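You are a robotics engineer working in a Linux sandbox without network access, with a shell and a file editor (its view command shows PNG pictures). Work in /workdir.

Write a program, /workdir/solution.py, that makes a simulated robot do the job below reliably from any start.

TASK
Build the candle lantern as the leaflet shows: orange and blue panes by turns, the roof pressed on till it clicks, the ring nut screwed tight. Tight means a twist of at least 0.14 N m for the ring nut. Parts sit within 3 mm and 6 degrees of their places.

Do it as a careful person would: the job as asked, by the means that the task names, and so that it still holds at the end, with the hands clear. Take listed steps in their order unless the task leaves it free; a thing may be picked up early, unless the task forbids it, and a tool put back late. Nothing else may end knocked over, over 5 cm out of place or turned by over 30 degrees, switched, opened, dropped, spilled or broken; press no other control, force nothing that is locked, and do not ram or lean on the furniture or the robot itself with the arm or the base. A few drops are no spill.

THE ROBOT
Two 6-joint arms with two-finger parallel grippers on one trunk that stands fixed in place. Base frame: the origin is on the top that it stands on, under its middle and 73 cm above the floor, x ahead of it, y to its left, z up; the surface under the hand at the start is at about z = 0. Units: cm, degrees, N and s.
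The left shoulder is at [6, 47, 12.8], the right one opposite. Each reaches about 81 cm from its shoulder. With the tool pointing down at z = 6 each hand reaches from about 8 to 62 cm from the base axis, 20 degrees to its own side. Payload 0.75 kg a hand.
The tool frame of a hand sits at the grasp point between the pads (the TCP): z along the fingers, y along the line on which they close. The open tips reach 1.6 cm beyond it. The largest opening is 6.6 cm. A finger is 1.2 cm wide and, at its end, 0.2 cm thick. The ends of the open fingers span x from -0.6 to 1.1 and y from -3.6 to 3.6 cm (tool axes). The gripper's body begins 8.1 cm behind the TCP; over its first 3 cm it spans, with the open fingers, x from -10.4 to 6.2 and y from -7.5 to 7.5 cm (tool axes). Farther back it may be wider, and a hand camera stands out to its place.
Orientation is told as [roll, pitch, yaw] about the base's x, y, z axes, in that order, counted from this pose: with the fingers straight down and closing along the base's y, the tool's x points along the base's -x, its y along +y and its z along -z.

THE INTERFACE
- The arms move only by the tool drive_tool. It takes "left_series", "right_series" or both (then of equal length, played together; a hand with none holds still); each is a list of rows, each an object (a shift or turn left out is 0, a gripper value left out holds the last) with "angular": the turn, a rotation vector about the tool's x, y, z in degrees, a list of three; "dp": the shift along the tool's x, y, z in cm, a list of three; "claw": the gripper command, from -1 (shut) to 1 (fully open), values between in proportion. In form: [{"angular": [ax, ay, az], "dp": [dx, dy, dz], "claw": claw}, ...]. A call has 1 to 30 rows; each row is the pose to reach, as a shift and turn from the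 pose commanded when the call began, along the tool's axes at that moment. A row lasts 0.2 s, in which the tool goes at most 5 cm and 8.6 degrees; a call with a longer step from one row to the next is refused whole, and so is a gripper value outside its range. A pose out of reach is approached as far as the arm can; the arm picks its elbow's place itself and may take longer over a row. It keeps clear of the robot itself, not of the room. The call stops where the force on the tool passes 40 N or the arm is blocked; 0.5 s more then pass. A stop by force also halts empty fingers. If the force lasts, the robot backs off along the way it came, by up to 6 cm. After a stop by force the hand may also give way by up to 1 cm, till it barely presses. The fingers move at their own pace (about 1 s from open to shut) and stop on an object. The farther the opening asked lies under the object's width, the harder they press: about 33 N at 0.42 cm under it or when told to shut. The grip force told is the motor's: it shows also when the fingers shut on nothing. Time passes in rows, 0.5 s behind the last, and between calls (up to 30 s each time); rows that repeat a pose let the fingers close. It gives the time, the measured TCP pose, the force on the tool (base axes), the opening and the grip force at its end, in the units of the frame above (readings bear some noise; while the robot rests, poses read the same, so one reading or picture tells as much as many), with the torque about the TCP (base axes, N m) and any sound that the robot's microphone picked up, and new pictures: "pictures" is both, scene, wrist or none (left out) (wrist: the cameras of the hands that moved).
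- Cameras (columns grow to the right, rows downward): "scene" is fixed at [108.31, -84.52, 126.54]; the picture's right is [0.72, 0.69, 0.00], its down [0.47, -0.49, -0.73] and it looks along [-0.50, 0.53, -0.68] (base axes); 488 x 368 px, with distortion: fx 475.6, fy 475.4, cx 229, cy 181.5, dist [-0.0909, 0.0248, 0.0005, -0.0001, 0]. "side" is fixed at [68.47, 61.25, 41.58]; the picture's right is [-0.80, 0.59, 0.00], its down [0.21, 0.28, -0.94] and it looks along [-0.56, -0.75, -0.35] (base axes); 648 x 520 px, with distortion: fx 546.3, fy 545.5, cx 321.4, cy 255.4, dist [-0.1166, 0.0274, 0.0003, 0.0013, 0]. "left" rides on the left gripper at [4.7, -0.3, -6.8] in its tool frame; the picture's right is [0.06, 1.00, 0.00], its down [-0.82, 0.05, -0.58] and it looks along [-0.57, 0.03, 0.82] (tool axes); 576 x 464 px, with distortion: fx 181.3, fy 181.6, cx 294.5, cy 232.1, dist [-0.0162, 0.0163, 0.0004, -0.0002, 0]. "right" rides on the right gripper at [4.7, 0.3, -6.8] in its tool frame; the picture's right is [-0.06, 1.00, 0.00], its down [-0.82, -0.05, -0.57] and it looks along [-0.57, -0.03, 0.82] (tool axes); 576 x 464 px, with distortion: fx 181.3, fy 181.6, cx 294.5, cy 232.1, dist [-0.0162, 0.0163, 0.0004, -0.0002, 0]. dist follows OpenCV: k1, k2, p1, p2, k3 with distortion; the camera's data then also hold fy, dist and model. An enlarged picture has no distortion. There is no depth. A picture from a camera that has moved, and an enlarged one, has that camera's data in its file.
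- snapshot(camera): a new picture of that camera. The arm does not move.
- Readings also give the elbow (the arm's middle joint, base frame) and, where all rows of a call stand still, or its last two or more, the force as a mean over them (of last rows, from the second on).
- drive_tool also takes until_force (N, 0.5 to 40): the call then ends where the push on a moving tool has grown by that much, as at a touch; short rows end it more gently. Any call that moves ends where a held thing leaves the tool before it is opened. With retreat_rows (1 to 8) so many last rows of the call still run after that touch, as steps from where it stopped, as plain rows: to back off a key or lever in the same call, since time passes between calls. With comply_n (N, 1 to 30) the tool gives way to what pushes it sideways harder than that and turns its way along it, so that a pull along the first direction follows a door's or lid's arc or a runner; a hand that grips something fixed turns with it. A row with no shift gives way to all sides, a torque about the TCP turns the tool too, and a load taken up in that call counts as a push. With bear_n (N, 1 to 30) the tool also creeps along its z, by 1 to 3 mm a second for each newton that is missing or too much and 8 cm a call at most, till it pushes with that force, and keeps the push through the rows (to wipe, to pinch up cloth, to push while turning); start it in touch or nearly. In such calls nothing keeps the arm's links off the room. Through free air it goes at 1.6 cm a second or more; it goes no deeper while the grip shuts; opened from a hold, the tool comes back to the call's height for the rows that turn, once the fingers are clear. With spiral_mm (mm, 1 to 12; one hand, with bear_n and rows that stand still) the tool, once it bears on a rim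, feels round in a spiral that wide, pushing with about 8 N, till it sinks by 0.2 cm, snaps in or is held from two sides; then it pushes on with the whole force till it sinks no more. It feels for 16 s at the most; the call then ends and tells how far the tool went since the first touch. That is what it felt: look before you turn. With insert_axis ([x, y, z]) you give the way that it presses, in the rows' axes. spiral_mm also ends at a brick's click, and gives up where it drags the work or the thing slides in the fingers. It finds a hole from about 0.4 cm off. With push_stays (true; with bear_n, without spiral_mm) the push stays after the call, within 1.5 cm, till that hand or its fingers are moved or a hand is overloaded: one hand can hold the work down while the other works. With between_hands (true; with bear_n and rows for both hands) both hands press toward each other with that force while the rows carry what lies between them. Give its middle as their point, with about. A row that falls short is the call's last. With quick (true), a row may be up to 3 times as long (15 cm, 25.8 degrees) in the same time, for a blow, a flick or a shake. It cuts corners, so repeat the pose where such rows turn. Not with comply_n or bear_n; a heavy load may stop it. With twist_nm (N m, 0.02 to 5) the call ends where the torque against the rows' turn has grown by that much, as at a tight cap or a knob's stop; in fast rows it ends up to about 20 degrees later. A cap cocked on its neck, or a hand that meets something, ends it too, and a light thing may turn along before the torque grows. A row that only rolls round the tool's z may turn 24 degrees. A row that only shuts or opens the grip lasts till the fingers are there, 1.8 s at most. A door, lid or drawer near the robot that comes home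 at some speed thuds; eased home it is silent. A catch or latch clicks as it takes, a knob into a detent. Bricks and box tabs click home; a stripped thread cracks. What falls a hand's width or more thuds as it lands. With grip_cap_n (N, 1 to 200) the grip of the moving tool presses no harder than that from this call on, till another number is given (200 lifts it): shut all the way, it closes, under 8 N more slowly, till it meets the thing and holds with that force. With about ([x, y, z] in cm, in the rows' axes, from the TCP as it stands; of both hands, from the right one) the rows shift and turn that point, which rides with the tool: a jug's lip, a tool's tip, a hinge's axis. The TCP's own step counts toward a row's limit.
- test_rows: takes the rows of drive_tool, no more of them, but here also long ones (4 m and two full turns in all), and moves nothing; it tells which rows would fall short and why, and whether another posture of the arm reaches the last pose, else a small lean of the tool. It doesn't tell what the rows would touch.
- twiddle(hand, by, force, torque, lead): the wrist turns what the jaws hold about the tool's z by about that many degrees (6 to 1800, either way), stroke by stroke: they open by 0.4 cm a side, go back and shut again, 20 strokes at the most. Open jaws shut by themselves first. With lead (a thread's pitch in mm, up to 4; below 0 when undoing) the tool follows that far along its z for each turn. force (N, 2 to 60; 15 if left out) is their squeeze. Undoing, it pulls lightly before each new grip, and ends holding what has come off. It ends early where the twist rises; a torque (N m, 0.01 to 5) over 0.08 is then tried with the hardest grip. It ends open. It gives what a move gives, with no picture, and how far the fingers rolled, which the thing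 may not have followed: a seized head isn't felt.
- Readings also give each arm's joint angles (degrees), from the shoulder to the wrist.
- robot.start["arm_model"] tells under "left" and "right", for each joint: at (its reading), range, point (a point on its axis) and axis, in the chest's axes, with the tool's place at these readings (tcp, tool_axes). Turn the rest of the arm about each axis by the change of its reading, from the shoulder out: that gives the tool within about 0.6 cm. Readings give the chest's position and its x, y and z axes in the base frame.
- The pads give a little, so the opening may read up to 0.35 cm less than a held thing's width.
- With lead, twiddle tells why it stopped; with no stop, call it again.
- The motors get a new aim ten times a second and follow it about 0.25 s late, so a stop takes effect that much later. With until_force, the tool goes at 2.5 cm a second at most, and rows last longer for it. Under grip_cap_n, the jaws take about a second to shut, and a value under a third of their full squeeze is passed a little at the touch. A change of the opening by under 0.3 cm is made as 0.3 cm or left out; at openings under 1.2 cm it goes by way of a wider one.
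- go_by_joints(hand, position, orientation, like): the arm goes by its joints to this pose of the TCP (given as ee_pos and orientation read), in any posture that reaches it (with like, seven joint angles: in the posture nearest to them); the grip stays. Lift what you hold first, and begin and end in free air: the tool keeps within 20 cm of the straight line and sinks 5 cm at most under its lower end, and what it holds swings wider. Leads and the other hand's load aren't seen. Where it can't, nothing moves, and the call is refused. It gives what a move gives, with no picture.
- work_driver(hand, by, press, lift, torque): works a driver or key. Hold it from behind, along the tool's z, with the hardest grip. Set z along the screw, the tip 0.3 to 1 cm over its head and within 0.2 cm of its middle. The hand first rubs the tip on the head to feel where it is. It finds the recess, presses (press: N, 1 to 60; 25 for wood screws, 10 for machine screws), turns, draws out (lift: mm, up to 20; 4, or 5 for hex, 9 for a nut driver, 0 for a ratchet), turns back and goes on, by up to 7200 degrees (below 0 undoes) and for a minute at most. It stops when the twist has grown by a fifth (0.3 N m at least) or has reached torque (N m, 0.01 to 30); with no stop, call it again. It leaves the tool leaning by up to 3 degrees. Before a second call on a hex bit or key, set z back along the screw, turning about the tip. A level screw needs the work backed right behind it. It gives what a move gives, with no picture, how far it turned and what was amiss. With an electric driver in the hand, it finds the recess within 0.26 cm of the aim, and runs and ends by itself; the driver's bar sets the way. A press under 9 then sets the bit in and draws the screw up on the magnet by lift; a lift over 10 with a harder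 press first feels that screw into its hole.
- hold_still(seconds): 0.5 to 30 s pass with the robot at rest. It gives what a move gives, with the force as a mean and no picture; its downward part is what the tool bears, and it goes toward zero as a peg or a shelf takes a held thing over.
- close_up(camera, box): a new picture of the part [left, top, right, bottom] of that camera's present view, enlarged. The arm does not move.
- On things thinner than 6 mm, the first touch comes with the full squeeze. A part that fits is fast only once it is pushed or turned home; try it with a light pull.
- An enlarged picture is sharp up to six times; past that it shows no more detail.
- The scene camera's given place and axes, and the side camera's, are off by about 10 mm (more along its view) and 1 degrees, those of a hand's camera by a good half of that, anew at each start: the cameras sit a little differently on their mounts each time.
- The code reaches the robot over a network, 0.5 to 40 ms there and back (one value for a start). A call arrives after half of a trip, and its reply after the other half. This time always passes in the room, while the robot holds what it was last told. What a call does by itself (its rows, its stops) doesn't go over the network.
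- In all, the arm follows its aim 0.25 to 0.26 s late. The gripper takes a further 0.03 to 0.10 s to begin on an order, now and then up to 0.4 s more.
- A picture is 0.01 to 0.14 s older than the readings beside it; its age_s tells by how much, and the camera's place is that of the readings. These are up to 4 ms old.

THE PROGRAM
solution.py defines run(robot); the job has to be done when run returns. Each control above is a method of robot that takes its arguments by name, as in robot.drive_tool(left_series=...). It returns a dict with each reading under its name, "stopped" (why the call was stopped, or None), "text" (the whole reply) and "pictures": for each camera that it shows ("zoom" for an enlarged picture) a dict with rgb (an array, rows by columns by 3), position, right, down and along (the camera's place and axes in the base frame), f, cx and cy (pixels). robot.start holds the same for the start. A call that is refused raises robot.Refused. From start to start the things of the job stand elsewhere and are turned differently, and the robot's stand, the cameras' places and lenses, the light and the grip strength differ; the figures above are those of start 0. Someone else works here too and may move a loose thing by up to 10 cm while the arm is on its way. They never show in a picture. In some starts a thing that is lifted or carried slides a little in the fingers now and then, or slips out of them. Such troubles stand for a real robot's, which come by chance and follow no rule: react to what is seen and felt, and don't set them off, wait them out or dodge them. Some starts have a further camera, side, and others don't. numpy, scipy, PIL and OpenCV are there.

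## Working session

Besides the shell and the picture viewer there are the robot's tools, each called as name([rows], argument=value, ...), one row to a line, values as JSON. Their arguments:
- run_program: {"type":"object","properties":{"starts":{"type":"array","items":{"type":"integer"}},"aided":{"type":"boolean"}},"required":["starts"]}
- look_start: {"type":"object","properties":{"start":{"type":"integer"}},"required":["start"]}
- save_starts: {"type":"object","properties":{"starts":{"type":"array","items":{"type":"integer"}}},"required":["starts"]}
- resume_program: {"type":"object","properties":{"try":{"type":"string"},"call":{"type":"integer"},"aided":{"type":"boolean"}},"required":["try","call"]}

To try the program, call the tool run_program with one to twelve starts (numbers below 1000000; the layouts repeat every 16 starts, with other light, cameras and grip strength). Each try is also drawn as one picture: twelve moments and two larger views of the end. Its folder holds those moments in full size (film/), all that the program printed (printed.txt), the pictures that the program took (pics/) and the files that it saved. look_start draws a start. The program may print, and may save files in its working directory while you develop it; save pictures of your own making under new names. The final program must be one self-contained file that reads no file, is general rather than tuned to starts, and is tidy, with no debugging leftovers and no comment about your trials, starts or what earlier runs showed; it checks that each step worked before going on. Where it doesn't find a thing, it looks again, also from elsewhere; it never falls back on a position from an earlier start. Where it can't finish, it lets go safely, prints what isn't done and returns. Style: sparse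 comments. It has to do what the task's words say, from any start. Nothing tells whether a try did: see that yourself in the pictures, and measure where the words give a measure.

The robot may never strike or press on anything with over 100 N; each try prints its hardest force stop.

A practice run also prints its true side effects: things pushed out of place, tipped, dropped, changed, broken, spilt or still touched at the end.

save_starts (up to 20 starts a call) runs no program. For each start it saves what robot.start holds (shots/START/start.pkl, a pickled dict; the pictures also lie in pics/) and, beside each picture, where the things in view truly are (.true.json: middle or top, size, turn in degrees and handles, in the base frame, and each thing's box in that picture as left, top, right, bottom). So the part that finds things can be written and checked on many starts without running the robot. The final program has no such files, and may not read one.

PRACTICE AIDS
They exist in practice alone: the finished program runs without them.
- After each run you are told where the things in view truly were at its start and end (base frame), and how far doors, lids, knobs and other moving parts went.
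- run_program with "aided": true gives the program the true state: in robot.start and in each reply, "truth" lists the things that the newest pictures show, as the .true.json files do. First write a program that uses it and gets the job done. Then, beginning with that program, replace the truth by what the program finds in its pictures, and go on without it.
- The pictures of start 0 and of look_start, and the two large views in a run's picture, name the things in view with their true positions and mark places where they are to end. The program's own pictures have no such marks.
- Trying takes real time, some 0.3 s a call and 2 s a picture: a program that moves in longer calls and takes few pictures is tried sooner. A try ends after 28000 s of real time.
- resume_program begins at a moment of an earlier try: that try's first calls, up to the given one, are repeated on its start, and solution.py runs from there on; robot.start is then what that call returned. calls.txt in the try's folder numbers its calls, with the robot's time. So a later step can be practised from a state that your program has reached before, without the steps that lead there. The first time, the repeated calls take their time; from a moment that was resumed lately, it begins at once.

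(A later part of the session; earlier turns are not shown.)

View /workdir/tmp/scenes.png

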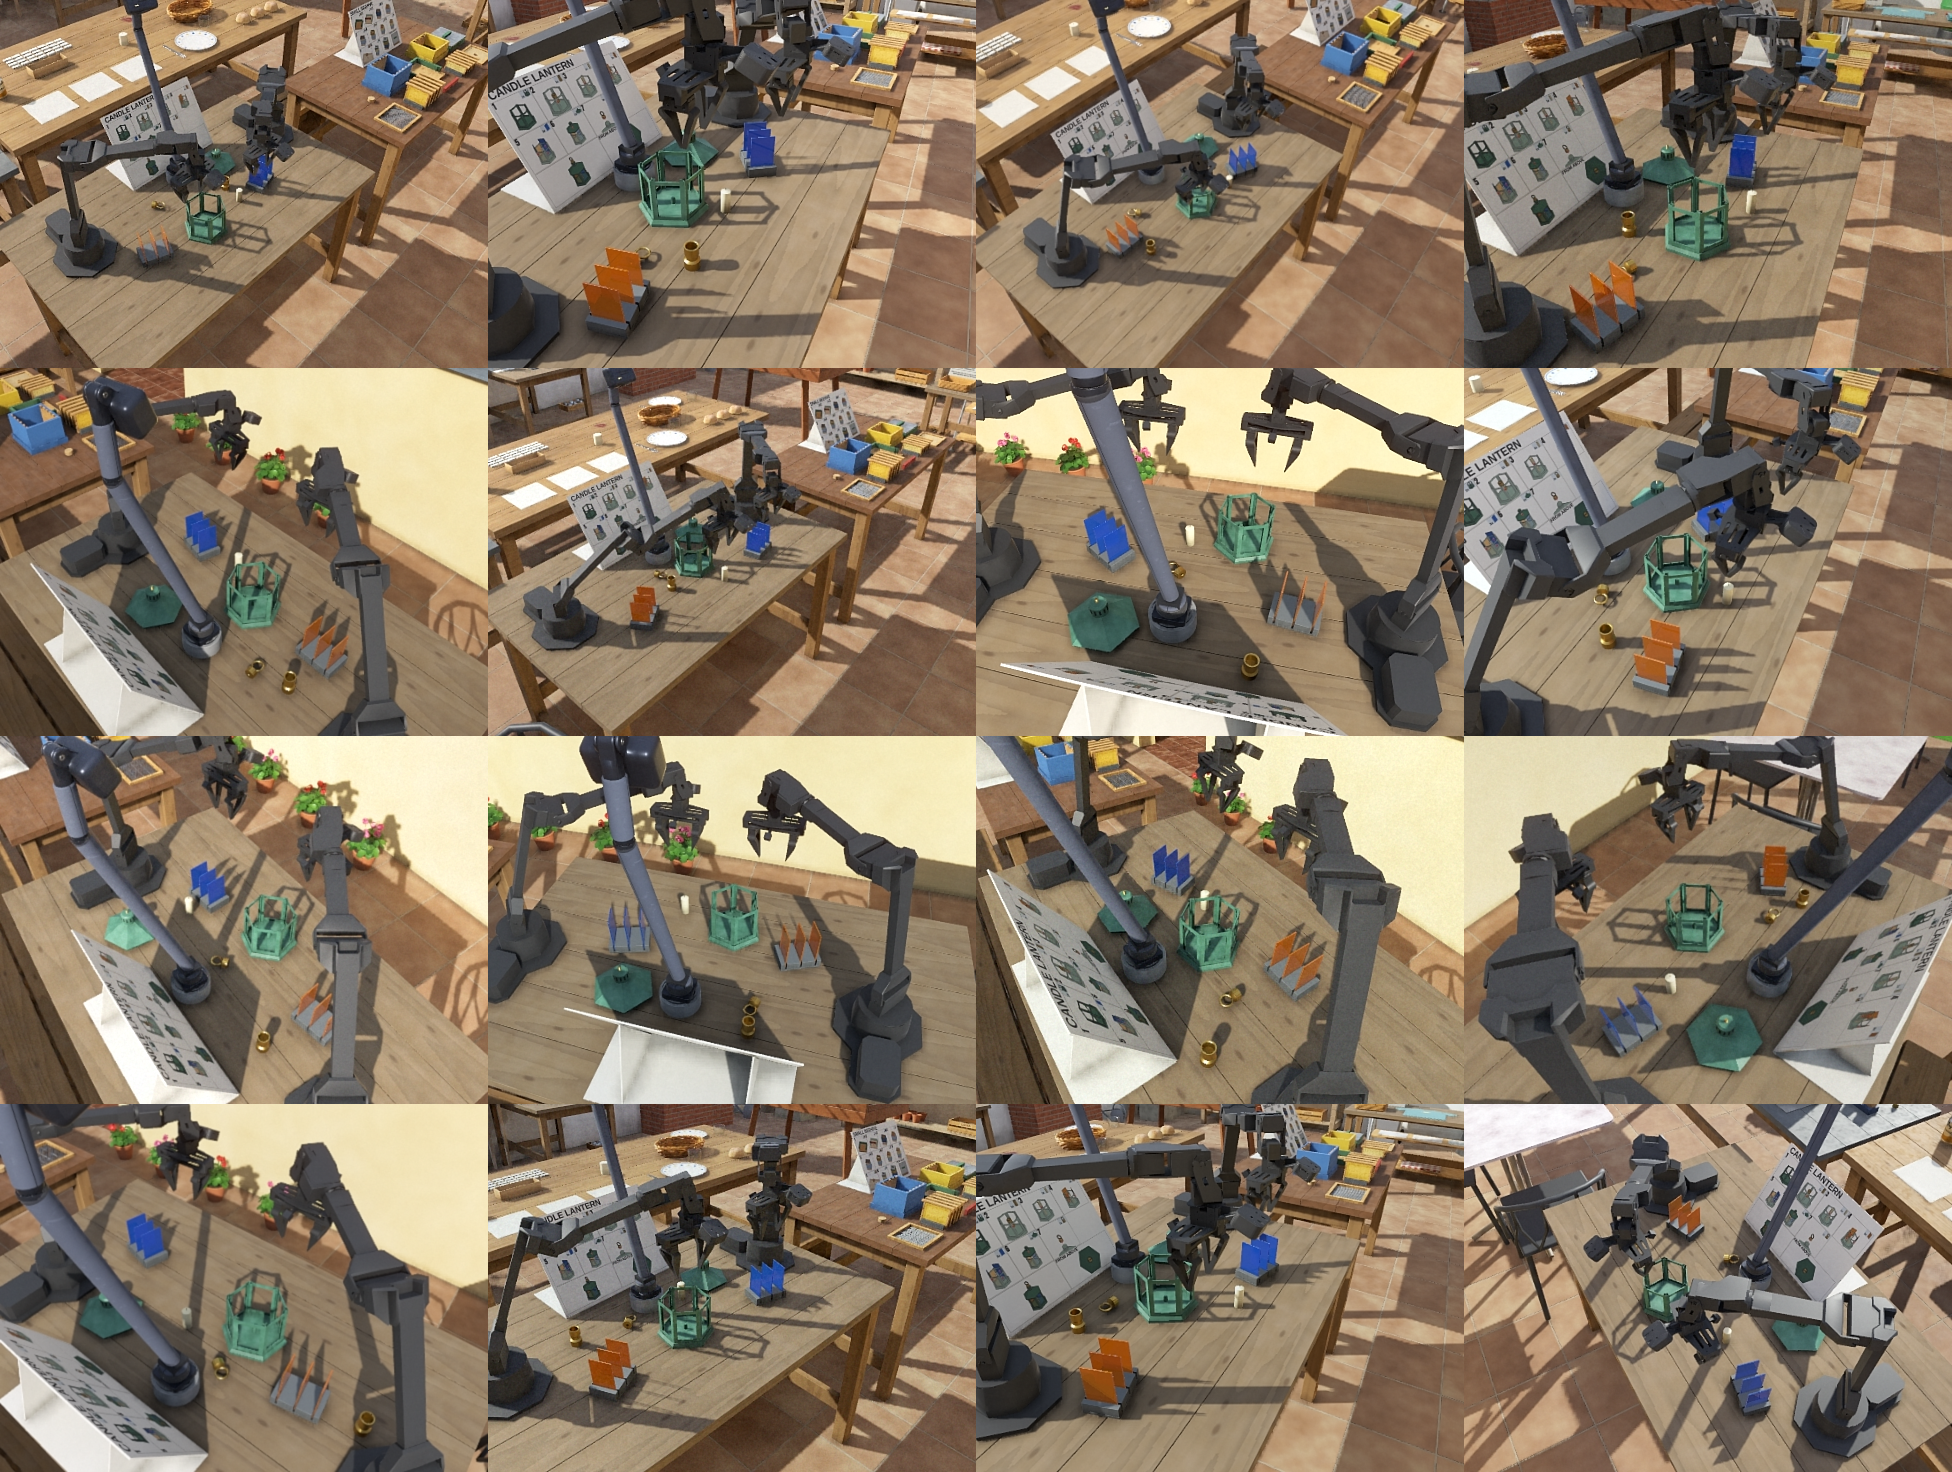

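```bash
cd /workdir; cat > solution.py <<'E'
import numpy as np, cv2
def run(robot):
    for i,(c,b) in enumerate([('side',[400,110,648,340]),('side',[420,140,540,240]),('side',[520,140,640,240]),('side',[410,190,530,290]),('side',[470,230,590,330]),
              ('side',[210,225,330,345]),('side',[425,270,540,370]),('side',[320,240,420,330]),('side',[330,300,480,430]),
              ('right',[295,20,475,200]),('right',[110,0,280,150]),('left',[0,0,220,130]),('left',[260,0,460,120]),('scene',[90,80,210,200])]):
        r=robot.close_up(camera=c,box=b)
        p=r['pictures']['zoom']
        print(i,c,b,p['rgb'].shape,{k:v for k,v in p.items() if k!='rgb'})
    print(r['text'])
E
```

```text
(no output)
```

run_program(starts=[0], aided=true)

```text
start 0: the program ran to its end; ended at 0 s after 14 calls; force stops 0; side effects: none; picture: runs/002_start0/film.png
truly, at the start (base frame, cm): lantern frame middle [26.4, -10.3, 5.8], turned 89.0 degrees; candle holder middle [16.8, 9.0, 2.6], turned -146.0 degrees; short candle middle [25.1, 7.9, 2.9], turned 140.0 degrees; orange pane middle [21.7, -34.5, 5.6], turned 160.0 degrees; orange pane middle [23.1, -30.8, 5.6], turned 160.0 degrees; orange pane middle [24.5, -27.0, 5.6], turned 160.0 degrees; blue pane middle [25.2, 16.9, 5.6], turned -164.0 degrees; blue pane middle [24.0, 20.7, 5.6], turned -164.0 degrees; blue pane middle [22.9, 24.6, 5.6], turned -164.0 degrees; lantern roof middle [4.3, 16.1, 4.2], turned 95.0 degrees; ring nut middle [6.8, -15.7, 1.4], turned 129.0 degrees; pane holder middle [24.1, 20.6, 1.3], turned 106.0 degrees; pane holder middle [23.2, -30.7, 1.3], turned 70.0 degrees
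truly, at the end (base frame, cm): lantern frame middle [26.4, -10.3, 5.8], turned 89.0 degrees; candle holder middle [16.8, 9.0, 2.6], turned -146.0 degrees; short candle middle [25.1, 7.9, 2.9], turned 140.0 degrees; orange pane middle [21.7, -34.5, 5.6], turned 160.0 degrees; orange pane middle [23.1, -30.8, 5.6], turned 160.0 degrees; orange pane middle [24.5, -27.0, 5.6], turned 160.0 degrees; blue pane middle [25.2, 16.9, 5.6], turned -164.0 degrees; blue pane middle [24.0, 20.7, 5.6], turned -164.0 degrees; blue pane middle [22.9, 24.6, 5.6], turned -164.0 degrees; lantern roof middle [4.3, 16.1, 4.2], turned 95.0 degrees; ring nut middle [6.8, -15.7, 1.4], turned 129.0 degrees; pane holder middle [24.1, 20.6, 1.3], turned 106.0 degrees; pane holder middle [23.2, -30.7, 1.3], turned 70.0 degrees
5 side [210, 225, 330, 345] (520, 648, 3) {'position': array([68.47, 61.25, 41.58]), 'right': array([-0.8038,  0.5949,  0.    ]), 'down': array([ 0.2077,  0.2807, -0.9371]), 'along': array([-0.5574, -0.7532, -0.3492]), 'f': 2343.7, 'cx': 546.6, 'cy': 131.4, 'age_s': 0.043}
6 side [425, 270, 540, 370] (520, 648, 3) {'position': array([68.47, 61.25, 41.58]), 'right': array([-0.8038,  0.5949,  0.    ]), 'down': array([ 0.2077,  0.2807, -0.9371]), 'along': array([-0.5574, -0.7532, -0.3492]), 'f': 2764.7, 'cx': -504.8, 'cy': -74.4, 'age_s': 0.05}
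7 side [320, 240, 420, 330] (520, 648, 3) {'position': array([68.47, 61.25, 41.58]), 'right': array([-0.8038,  0.5949,  0.    ]), 'down': array([ 0.2077,  0.2807, -0.9371]), 'along': array([-0.5574, -0.7532, -0.3492]), 'f': 3134.8, 'cx': 43.6, 'cy': 88.6, 'age_s': 0.046}
8 side [330, 300, 480, 430] (520, 648, 3) {'position': array([68.47, 61.25, 41.58]), 'right': array([-0.8038,  0.5949,  0.    ]), 'down': array([ 0.2077,  0.2807, -0.9371]), 'along': array([-0.5574, -0.7532, -0.3492]), 'f': 2122.1, 'cx': -7.1, 'cy': -173.8, 'age_s': 0.043}
9 right [295, 20, 475, 200] (461, 576, 3) {'position': array([ 25.59, -18.25,  32.39]), 'right': array([ 0.0607,  0.9981, -0.0086]), 'down': array([ 0.8207, -0.045 ,  0.5696]), 'along': array([ 0.5681, -0.0415, -0.8219]), 'f': 468.2, 'cx': 54.1, 'cy': 543.5, 'age_s': 0.022}
10 right [110, 0, 280, 150] (461, 576, 3) {'position': array([ 25.59, -18.25,  32.39]), 'right': array([ 0.0607,  0.9981, -0.0086]), 'down': array([ 0.8207, -0.045 ,  0.5696]), 'along': array([ 0.5681, -0.0416, -0.8219]), 'f': 569.0, 'cx': 598.3, 'cy': 717.0, 'age_s': 0.042}
11 left [0, 0, 220, 130] (461, 576, 3) {'position': array([29.81,  7.66, 29.38]), 'right': array([-0.0584,  0.9982,  0.0121]), 'down': array([0.8195, 0.041 , 0.5715]), 'along': array([ 0.5701,  0.0433, -0.8205]), 'f': 515.0, 'cx': 783.3, 'cy': 662.1, 'age_s': 0.039}
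12 left [260, 0, 460, 120] (461, 576, 3) {'position': array([29.81,  7.66, 29.38]), 'right': array([-0.0584,  0.9982,  0.0121]), 'down': array([0.8195, 0.041 , 0.5716]), 'along': array([ 0.5701,  0.0434, -0.8205]), 'f': 522.9, 'cx': 99.8, 'cy': 672.3, 'age_s': 0.036}
13 scene [90, 80, 210, 200] (372, 488, 3) {'position': array([108.31, -84.52, 126.54]), 'right': array([0.7221, 0.6918, 0.    ]), 'down': array([ 0.4733, -0.494 , -0.7293]), 'along': array([-0.5045,  0.5267, -0.6841]), 'f': 1458.2, 'cx': 488.6, 'cy': 315.2, 'age_s': 0.042}
3.07 times; it has an f, cx and cy of its own
```

```bash
cd /workdir; ls -R runs/002_start0 | head -60; cat runs/002_start0/calls.txt | head
```

```text
runs/002_start0:
calls.txt
film
film.png
pics
printed.txt
solution.py

runs/002_start0/film:
00_0s.png
01_0s.png
02_0s.png
03_0s.png
04_0s.png
05_0s.png
06_0s.png
07_0s.png
08_0s.png
09_0s.png
10_0s.png
11_0s.png

runs/002_start0/pics:
000_left.json
000_left.png
000_right.json
000_right.png
000_scene.json
000_scene.png
000_side.json
000_side.png
001_zoom.json
001_zoom.png
002_zoom.json
002_zoom.png
003_zoom.json
003_zoom.png
004_zoom.json
004_zoom.png
005_zoom.json
005_zoom.png
006_zoom.json
006_zoom.png
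007_zoom.json
007_zoom.png
008_zoom.json
008_zoom.png
009_zoom.json
009_zoom.png
010_zoom.json
010_zoom.png
011_zoom.json
011_zoom.png
012_zoom.json
012_zoom.png
013_zoom.json
013_zoom.png
014_zoom.json
014_zoom.png
1 0.1 s close_up
2 0.1 s close_up
3 0.1 s close_up
4 0.2 s close_up
5 0.2 s close_up
6 0.2 s close_up
7 0.3 s close_up
8 0.3 s close_up
9 0.3 s close_up
10 0.4 s close_up
```

```bash
cd /workdir; cat > mont.py <<'E'
import sys,cv2,numpy as np
def mont(files,out,cols=2,w=648,h=520):
    ims=[]
    for f in files:
        i=cv2.imread(f) if isinstance(f,str) else f
        s=min(w/i.shape[1],h/i.shape[0])
        i=cv2.resize(i,None,fx=s,fy=s,interpolation=cv2.INTER_AREA if s<1 else cv2.INTER_CUBIC)
        c=np.zeros((h,w,3),np.uint8); c[:i.shape[0],:i.shape[1]]=i[:h,:w]
        if isinstance(f,str): cv2.putText(c,f.split('/')[-1],(3,14),0,0.5,(0,255,255),1)
        ims.append(c)
    while len(ims)%cols: ims.append(np.zeros((h,w,3),np.uint8))
    cv2.imwrite(out,np.vstack([np.hstack(ims[r:r+cols]) for r in range(0,len(ims),cols)]))
if __name__=='__main__':
    a=sys.argv
    mont(a[5:],a[1],int(a[2]),int(a[3]),int(a[4]))
E
P=runs/002_start0/pics; python3 mont.py tmp/m1.png 2 648 520 $P/00[2-5]_zoom.png; python3 mont.py tmp/m2.png 2 648 520 $P/00[6-9]_zoom.png;  python3 mont.py tmp/m3.png 2 648 520 $P/01[0-3]_zoom.png
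```

```text
(no output)
```

View /workdir/tmp/m1.png

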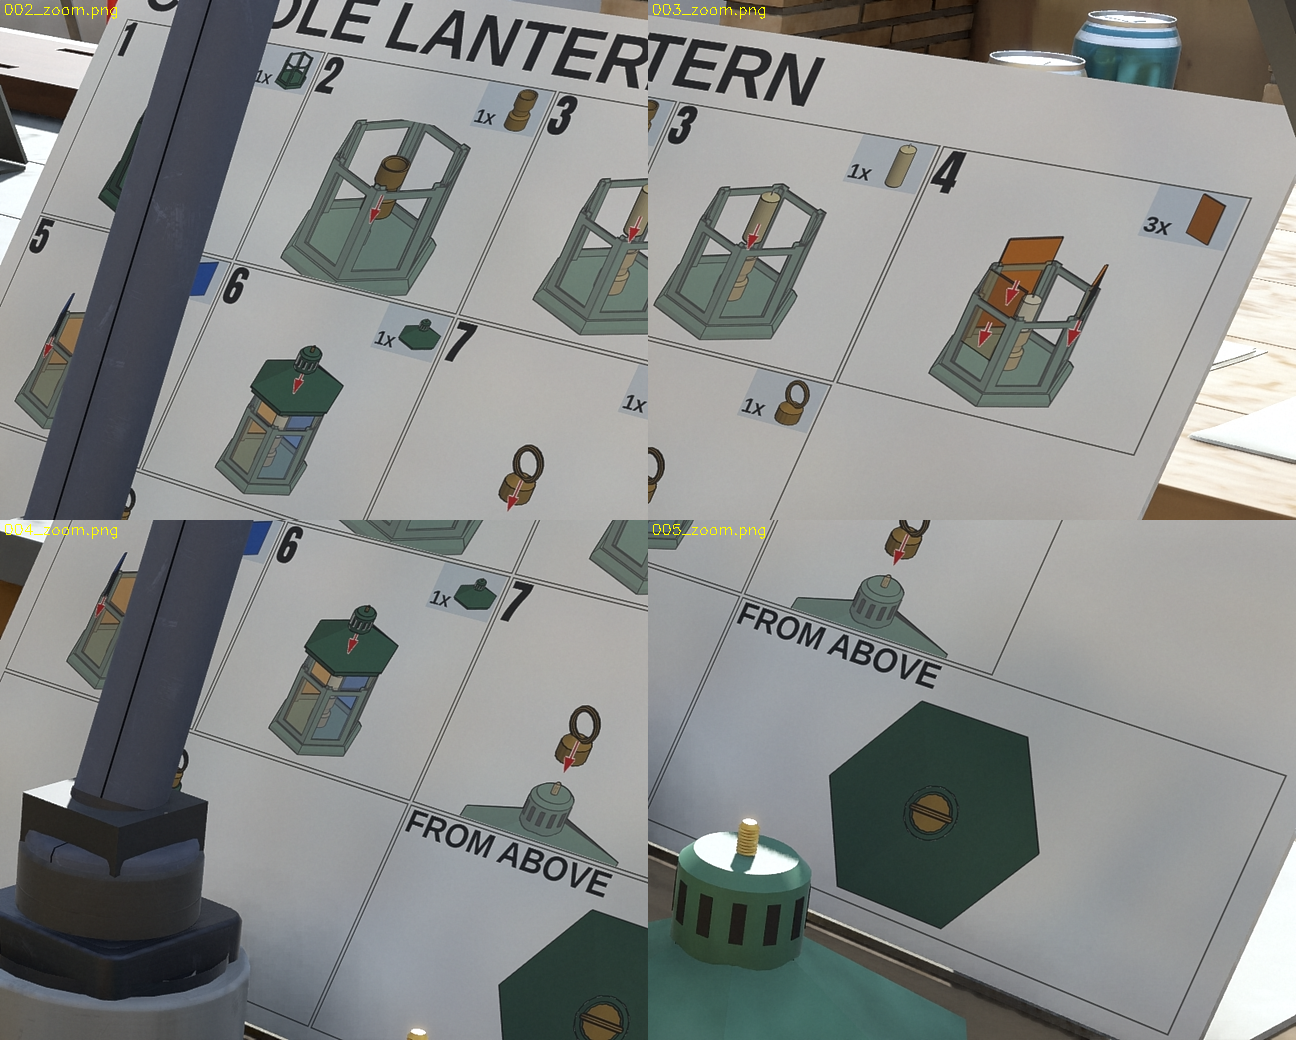

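View /workdir/tmp/m2.png

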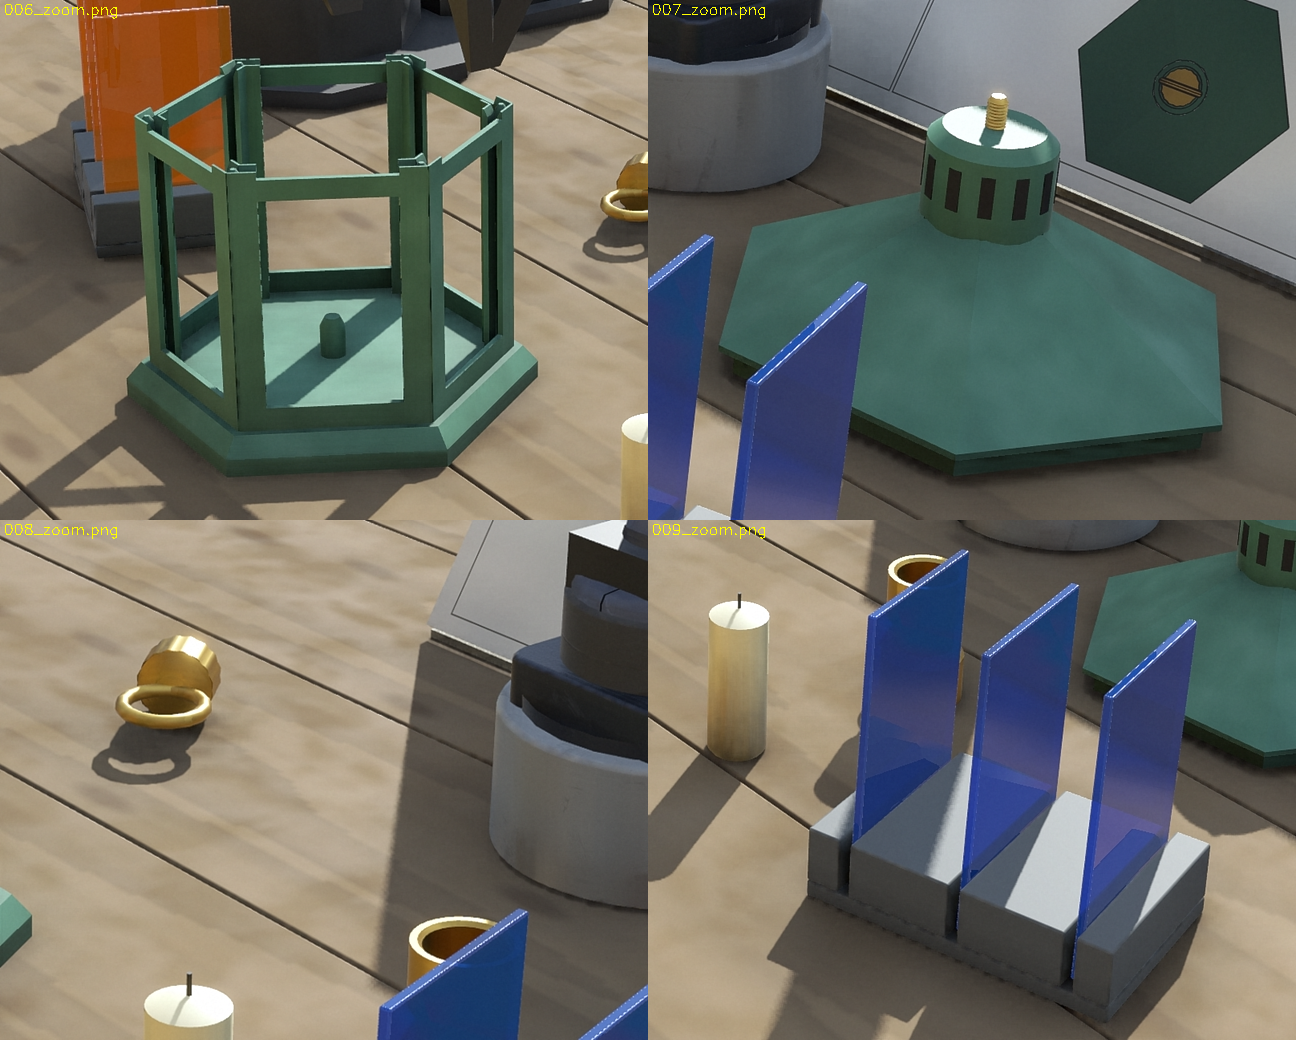

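View /workdir/tmp/m3.png

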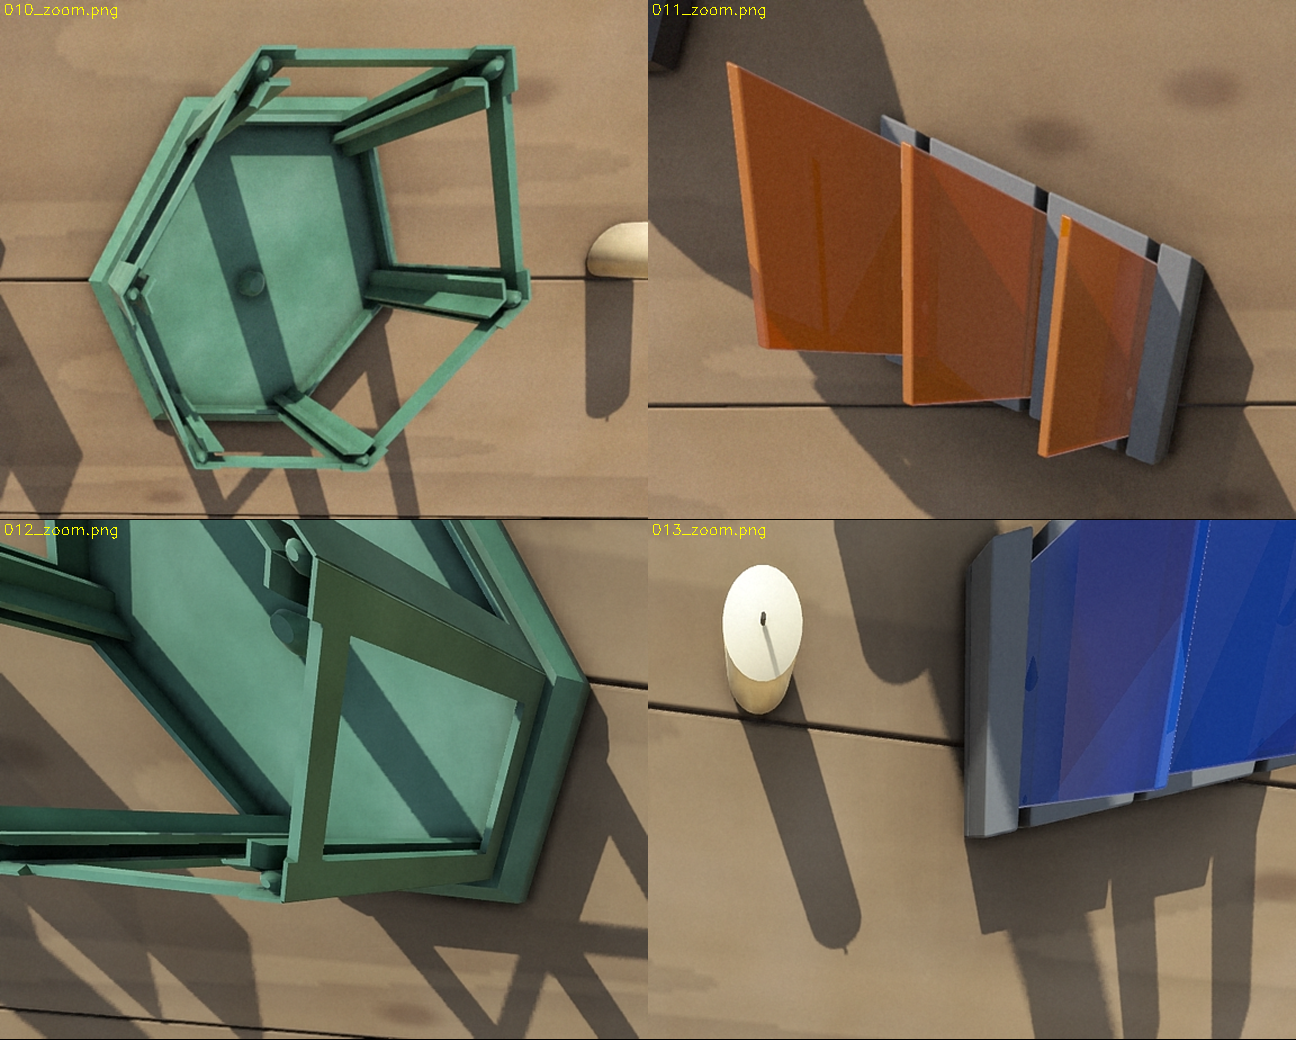

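```bash
cd /workdir
cat > lab.py <<'E'
import numpy as np, cv2, pickle
from scipy.spatial.transform import Rotation as Rot
R0=np.diag([-1.,1,-1])
def rpy(o): return Rot.from_euler('xyz',o,degrees=True).as_matrix()@R0
def torpy(R): return Rot.from_matrix(R@R0).as_euler('xyz',degrees=True)
class Arm:
    def __init__(s,robot,side):
        s.robot,s.side=robot,side
        s.upd(robot.start); s.cp=s.p.copy(); s.cR=rpy([0,0,round(s.o[2])]); s.claw=1
    def upd(s,r):
        s.r=r; s.p=np.array(r[s.side+'_ee_pos']); s.o=np.array(r[s.side+'_orientation']); s.R=rpy(s.o)
        s.F=np.array(r[s.side+'_wrist_force']); s.w=r[s.side+'_grip_width']
    def go(s,p,o=None,claw=None,step=3,hold=1,**kw):
        R=s.cR if o is None else (rpy(o) if np.ndim(o)==1 else o)
        if claw is not None: s.claw=claw
        p=np.array(p,float)
        while True:
            d=s.cR.T@(p-s.cp); a=Rot.from_matrix(s.cR.T@R).as_rotvec(degrees=True)
            n=max(1,int(np.ceil(max(np.linalg.norm(d)/step,np.linalg.norm(a)/8.4))))
            m=min(n,26)
            rows=[dict(dp=list(d*k/n),angular=list(a*k/n),claw=s.claw) for k in range(1,m+1)]
            if m==n: rows+=[rows[-1]]*hold
            r=s.robot.drive_tool(**{s.side+'_series':rows},**kw)
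            s.cp=s.cp+s.cR@(d*m/n); s.cR=s.cR@Rot.from_rotvec(a*m/n,degrees=True).as_matrix()
            s.upd(r)
            if r['stopped']: print('STOP',r['stopped']); s.cp=s.p.copy(); s.cR=s.R.copy(); break
            if m==n: break
        return r
    def show(s,tag=''):
        print(tag,s.side,'cmd',s.cp.round(2),torpy(s.cR).round(1),'err',(s.p-s.cp).round(2),Rot.from_matrix(s.R@s.cR.T).as_rotvec(degrees=True).round(2),'F',s.F,'w',s.w,s.r[s.side+'_joint angles'],s.r['clock'])
def project(pic,P):
    d=np.atleast_2d(P)-pic['position']; z=d@pic['along']
    return np.c_[pic['cx']+pic['f']*(d@pic['right'])/z,pic['cy']+pic['f']*(d@pic['down'])/z]
def zoom(robot,cam,c,w):
    W,H=(576,464) if cam in('left','right') else (648,520) if cam=='side' else (488,368)
    h=w*H/W
    x=min(max(c[0]-w/2,0),W-w); y=min(max(c[1]-h/2,0),H-h)
    return robot.close_up(camera=cam,box=[int(x),int(y),int(x+w),int(y+h)])['pictures']['zoom']
E
cat > solution.py <<'E'
import sys; sys.path.insert(0,'/workdir')
from lab import *
def run(robot):
    R=Arm(robot,'right'); L=Arm(robot,'left')
    r=L.go([30,28,25],[0,0,-30],pictures='wrist'); L.show(); print(r['text']); print(r.keys()); print(r.get('truth'))
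    c=np.array([26.4,-10.3,0])
    for k,(dx,dy,z,o) in enumerate([(0,0,20,[0,0,0]),(0,0,20,[0,0,60]),(0,0,20,[0,0,120]),(0,0,20,[0,0,-60]),(0,0,20,[0,0,0]),(-5.8,0,15,[0,0,90]),(2,0,15,[0,20,0]),(4,0,16,[0,35,0])]):
        r=R.go([c[0]+dx,c[1]+dy,z],o,pictures='wrist'); R.show(k)
        pic=r['pictures']['right']
        zoom(robot,'right',project(pic,c+[0,0,9])[0],250)
    R.go([c[0],c[1],21],[0,0,0]); R.show()
    pic=robot.start['pictures']['side']
    zoom(robot,'side',project(pic,R.p+[0,0,7])[0],200)
    R.go([c[0],c[1],21],[0,0,90]); R.show()
    zoom(robot,'side',project(pic,R.p+[0,0,7])[0],200)
    for ax in range(3):
        for s in [1,1,1,1,1,1,-1,-1,-1,-1,-1,-1,-1,-1]:
            d=np.zeros(3); d[ax]=0.1*s
            R.go(R.cp+d,hold=0); R.show('step')
    r=robot.hold_still(seconds=3); R.upd(r); R.show('held')
E
```

```text
(no output)
```

run_program(starts=[0], aided=true)

```text
start 0: the program ran to its end; ended at 62 s after 64 calls; force stops 0; side effects: none; picture: runs/003_start0/film.png
truly, at the start (base frame, cm): lantern frame middle [26.4, -10.3, 5.8], turned 89.0 degrees; candle holder middle [16.8, 9.0, 2.6], turned -146.0 degrees; short candle middle [25.1, 7.9, 2.9], turned 140.0 degrees; orange pane middle [21.7, -34.5, 5.6], turned 160.0 degrees; orange pane middle [23.1, -30.8, 5.6], turned 160.0 degrees; orange pane middle [24.5, -27.0, 5.6], turned 160.0 degrees; blue pane middle [25.2, 16.9, 5.6], turned -164.0 degrees; blue pane middle [24.0, 20.7, 5.6], turned -164.0 degrees; blue pane middle [22.9, 24.6, 5.6], turned -164.0 degrees; lantern roof middle [4.3, 16.1, 4.2], turned 95.0 degrees; ring nut middle [6.8, -15.7, 1.4], turned 129.0 degrees; pane holder middle [24.1, 20.6, 1.3], turned 106.0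 degrees; pane holder middle [23.2, -30.7, 1.3], turned 70.0 degrees
truly, at the end (base frame, cm): lantern frame middle [26.4, -10.3, 5.8], turned 89.0 degrees; candle holder middle [16.8, 9.0, 2.6], turned -146.0 degrees; short candle middle [25.1, 7.9, 2.9], turned 140.0 degrees; orange pane middle [21.7, -34.5, 5.6], turned 160.0 degrees; orange pane middle [23.1, -30.8, 5.6], turned 160.0 degrees; orange pane middle [24.5, -27.0, 5.6], turned 160.0 degrees; blue pane middle [25.2, 16.9, 5.6], turned -164.0 degrees; blue pane middle [24.0, 20.7, 5.6], turned -164.0 degrees; blue pane middle [22.9, 24.6, 5.6], turned -164.0 degrees; lantern roof middle [4.3, 16.1, 4.2], turned 95.0 degrees; ring nut middle [6.8, -15.7, 1.4], turned 129.0 degrees; pane holder middle [24.1, 20.6, 1.3], turned 106.0 degrees; pane holder middle [23.2, -30.7, 1.3], turned 70.0 degrees
.0, 77.8, -0.3, 91.1, -28.6] 48.4
step right cmd [ 26.2 -10.5  21.1] [ 0.  0. 90.] err [ 0.04  0.22 -1.04] [-2.1   0.8  -0.21] F [2.1 2.7 0.1] w 6.6 [61.3, 13.3, 0.0, 77.8, -0.3, 91.1, -28.6] 49.1
step right cmd [ 26.2 -10.5  21.2] [ 0.  0. 90.] err [ 0.09  0.19 -1.12] [-2.    0.8  -0.21] F [ 0.4  2.1 -0.3] w 6.6 [61.2, 13.3, 0.0, 77.8, -0.3, 91.1, -28.7] 49.8
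step right cmd [ 26.2 -10.5  21.3] [ 0.  0. 90.] err [ 0.05  0.1  -1.18] [-2.2   0.9  -0.22] F [ 0.2 -0.3 -1.6] w 6.6 [61.2, 13.3, 0.0, 77.8, -0.3, 91.3, -28.7] 50.5
step right cmd [ 26.2 -10.5  21.4] [ 0.  0. 90.] err [ 0.05  0.08 -1.24] [-2.2   0.9  -0.22] F [ 0.3 -0.5 -2.5] w 6.6 [61.2, 13.2, 0.0, 77.8, -0.3, 91.4, -28.7] 51.3
step right cmd [ 26.2 -10.5  21.5] [ 0.  0. 90.] err [ 0.03  0.07 -1.32] [-2.3   0.9  -0.22] F [ 0.4  0.2 -2.4] w 6.6 [61.2, 13.2, 0.0, 77.7, -0.3, 91.6, -28.7] 52.0
step right cmd [ 26.2 -10.5  21.6] [ 0.  0. 90.] err [ 0.03  0.04 -1.34] [-2.3   0.9  -0.22] F [-0.2 -0.3 -2.1] w 6.6 [61.2, 13.2, 0.0, 77.6, -0.3, 91.7, -28.7] 52.7
step right cmd [ 26.2 -10.5  21.5] [ 0.  0. 90.] err [ 0.04  0.05 -1.2 ] [-2.3   0.9  -0.22] F [ 0.2  1.2 -1.8] w 6.6 [61.2, 13.2, 0.0, 77.6, -0.3, 91.7, -28.7] 53.7
step right cmd [ 26.2 -10.5  21.4] [ 0.  0. 90.] err [ 0.05  0.04 -1.08] [-2.2   0.9  -0.22] F [ 0.5  2.9 -0.1] w 6.6 [61.2, 13.2, 0.0, 77.6, -0.3, 91.7, -28.7] 54.4
step right cmd [ 26.2 -10.5  21.3] [ 0.  0. 90.] err [ 0.05  0.03 -0.97] [-2.2   0.9  -0.22] F [1.7 4.  0.2] w 6.6 [61.2, 13.1, 0.0, 77.6, -0.3, 91.7, -28.7] 55.1
step right cmd [ 26.2 -10.5  21.2] [ 0.  0. 90.] err [ 0.08  0.11 -0.88] [-2.    0.8  -0.21] F [2.8 4.5 1.9] w 6.6 [61.2, 13.1, 0.0, 77.6, -0.3, 91.4, -28.7] 55.9
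step right cmd [ 26.2 -10.5  21.1] [ 0.  0. 90.] err [ 0.1   0.14 -0.78] [-1.9   0.7  -0.21] F [2.4 4.  1.3] w 6.6 [61.2, 13.1, 0.0, 77.6, -0.3, 91.3, -28.7] 56.6
step right cmd [ 26.2 -10.5  21. ] [ 0.  0. 90.] err [ 0.13  0.19 -0.69] [-1.8   0.6  -0.21] F [2.  3.6 2.7] w 6.6 [61.2, 13.1, 0.0, 77.7, -0.3, 91.2, -28.7] 57.3
step right cmd [ 26.2 -10.5  20.9] [ 0.  0. 90.] err [ 0.12  0.18 -0.59] [-1.8   0.6  -0.21] F [2.2 3.8 2. ] w 6.6 [61.2, 13.1, 0.0, 77.7, -0.3, 91.1, -28.7] 58.0
step right cmd [ 26.2 -10.5  20.8] [ 0.  0. 90.] err [ 0.1   0.14 -0.63] [-1.8   0.6  -0.21] F [2.8 4.1 2.2] w 6.6 [61.2, 13.0, 0.0, 78.0, -0.3, 90.9, -28.7] 58.8
held right cmd [ 26.2 -10.5  20.8] [ 0.  0. 90.] err [ 0.08  0.13 -0.63] [-1.8   0.6  -0.21] F [1.6 3.1 1. ] w 6.6 [61.2, 13.0, 0.0, 78.1, -0.3, 90.8, -28.7] 62.3
```

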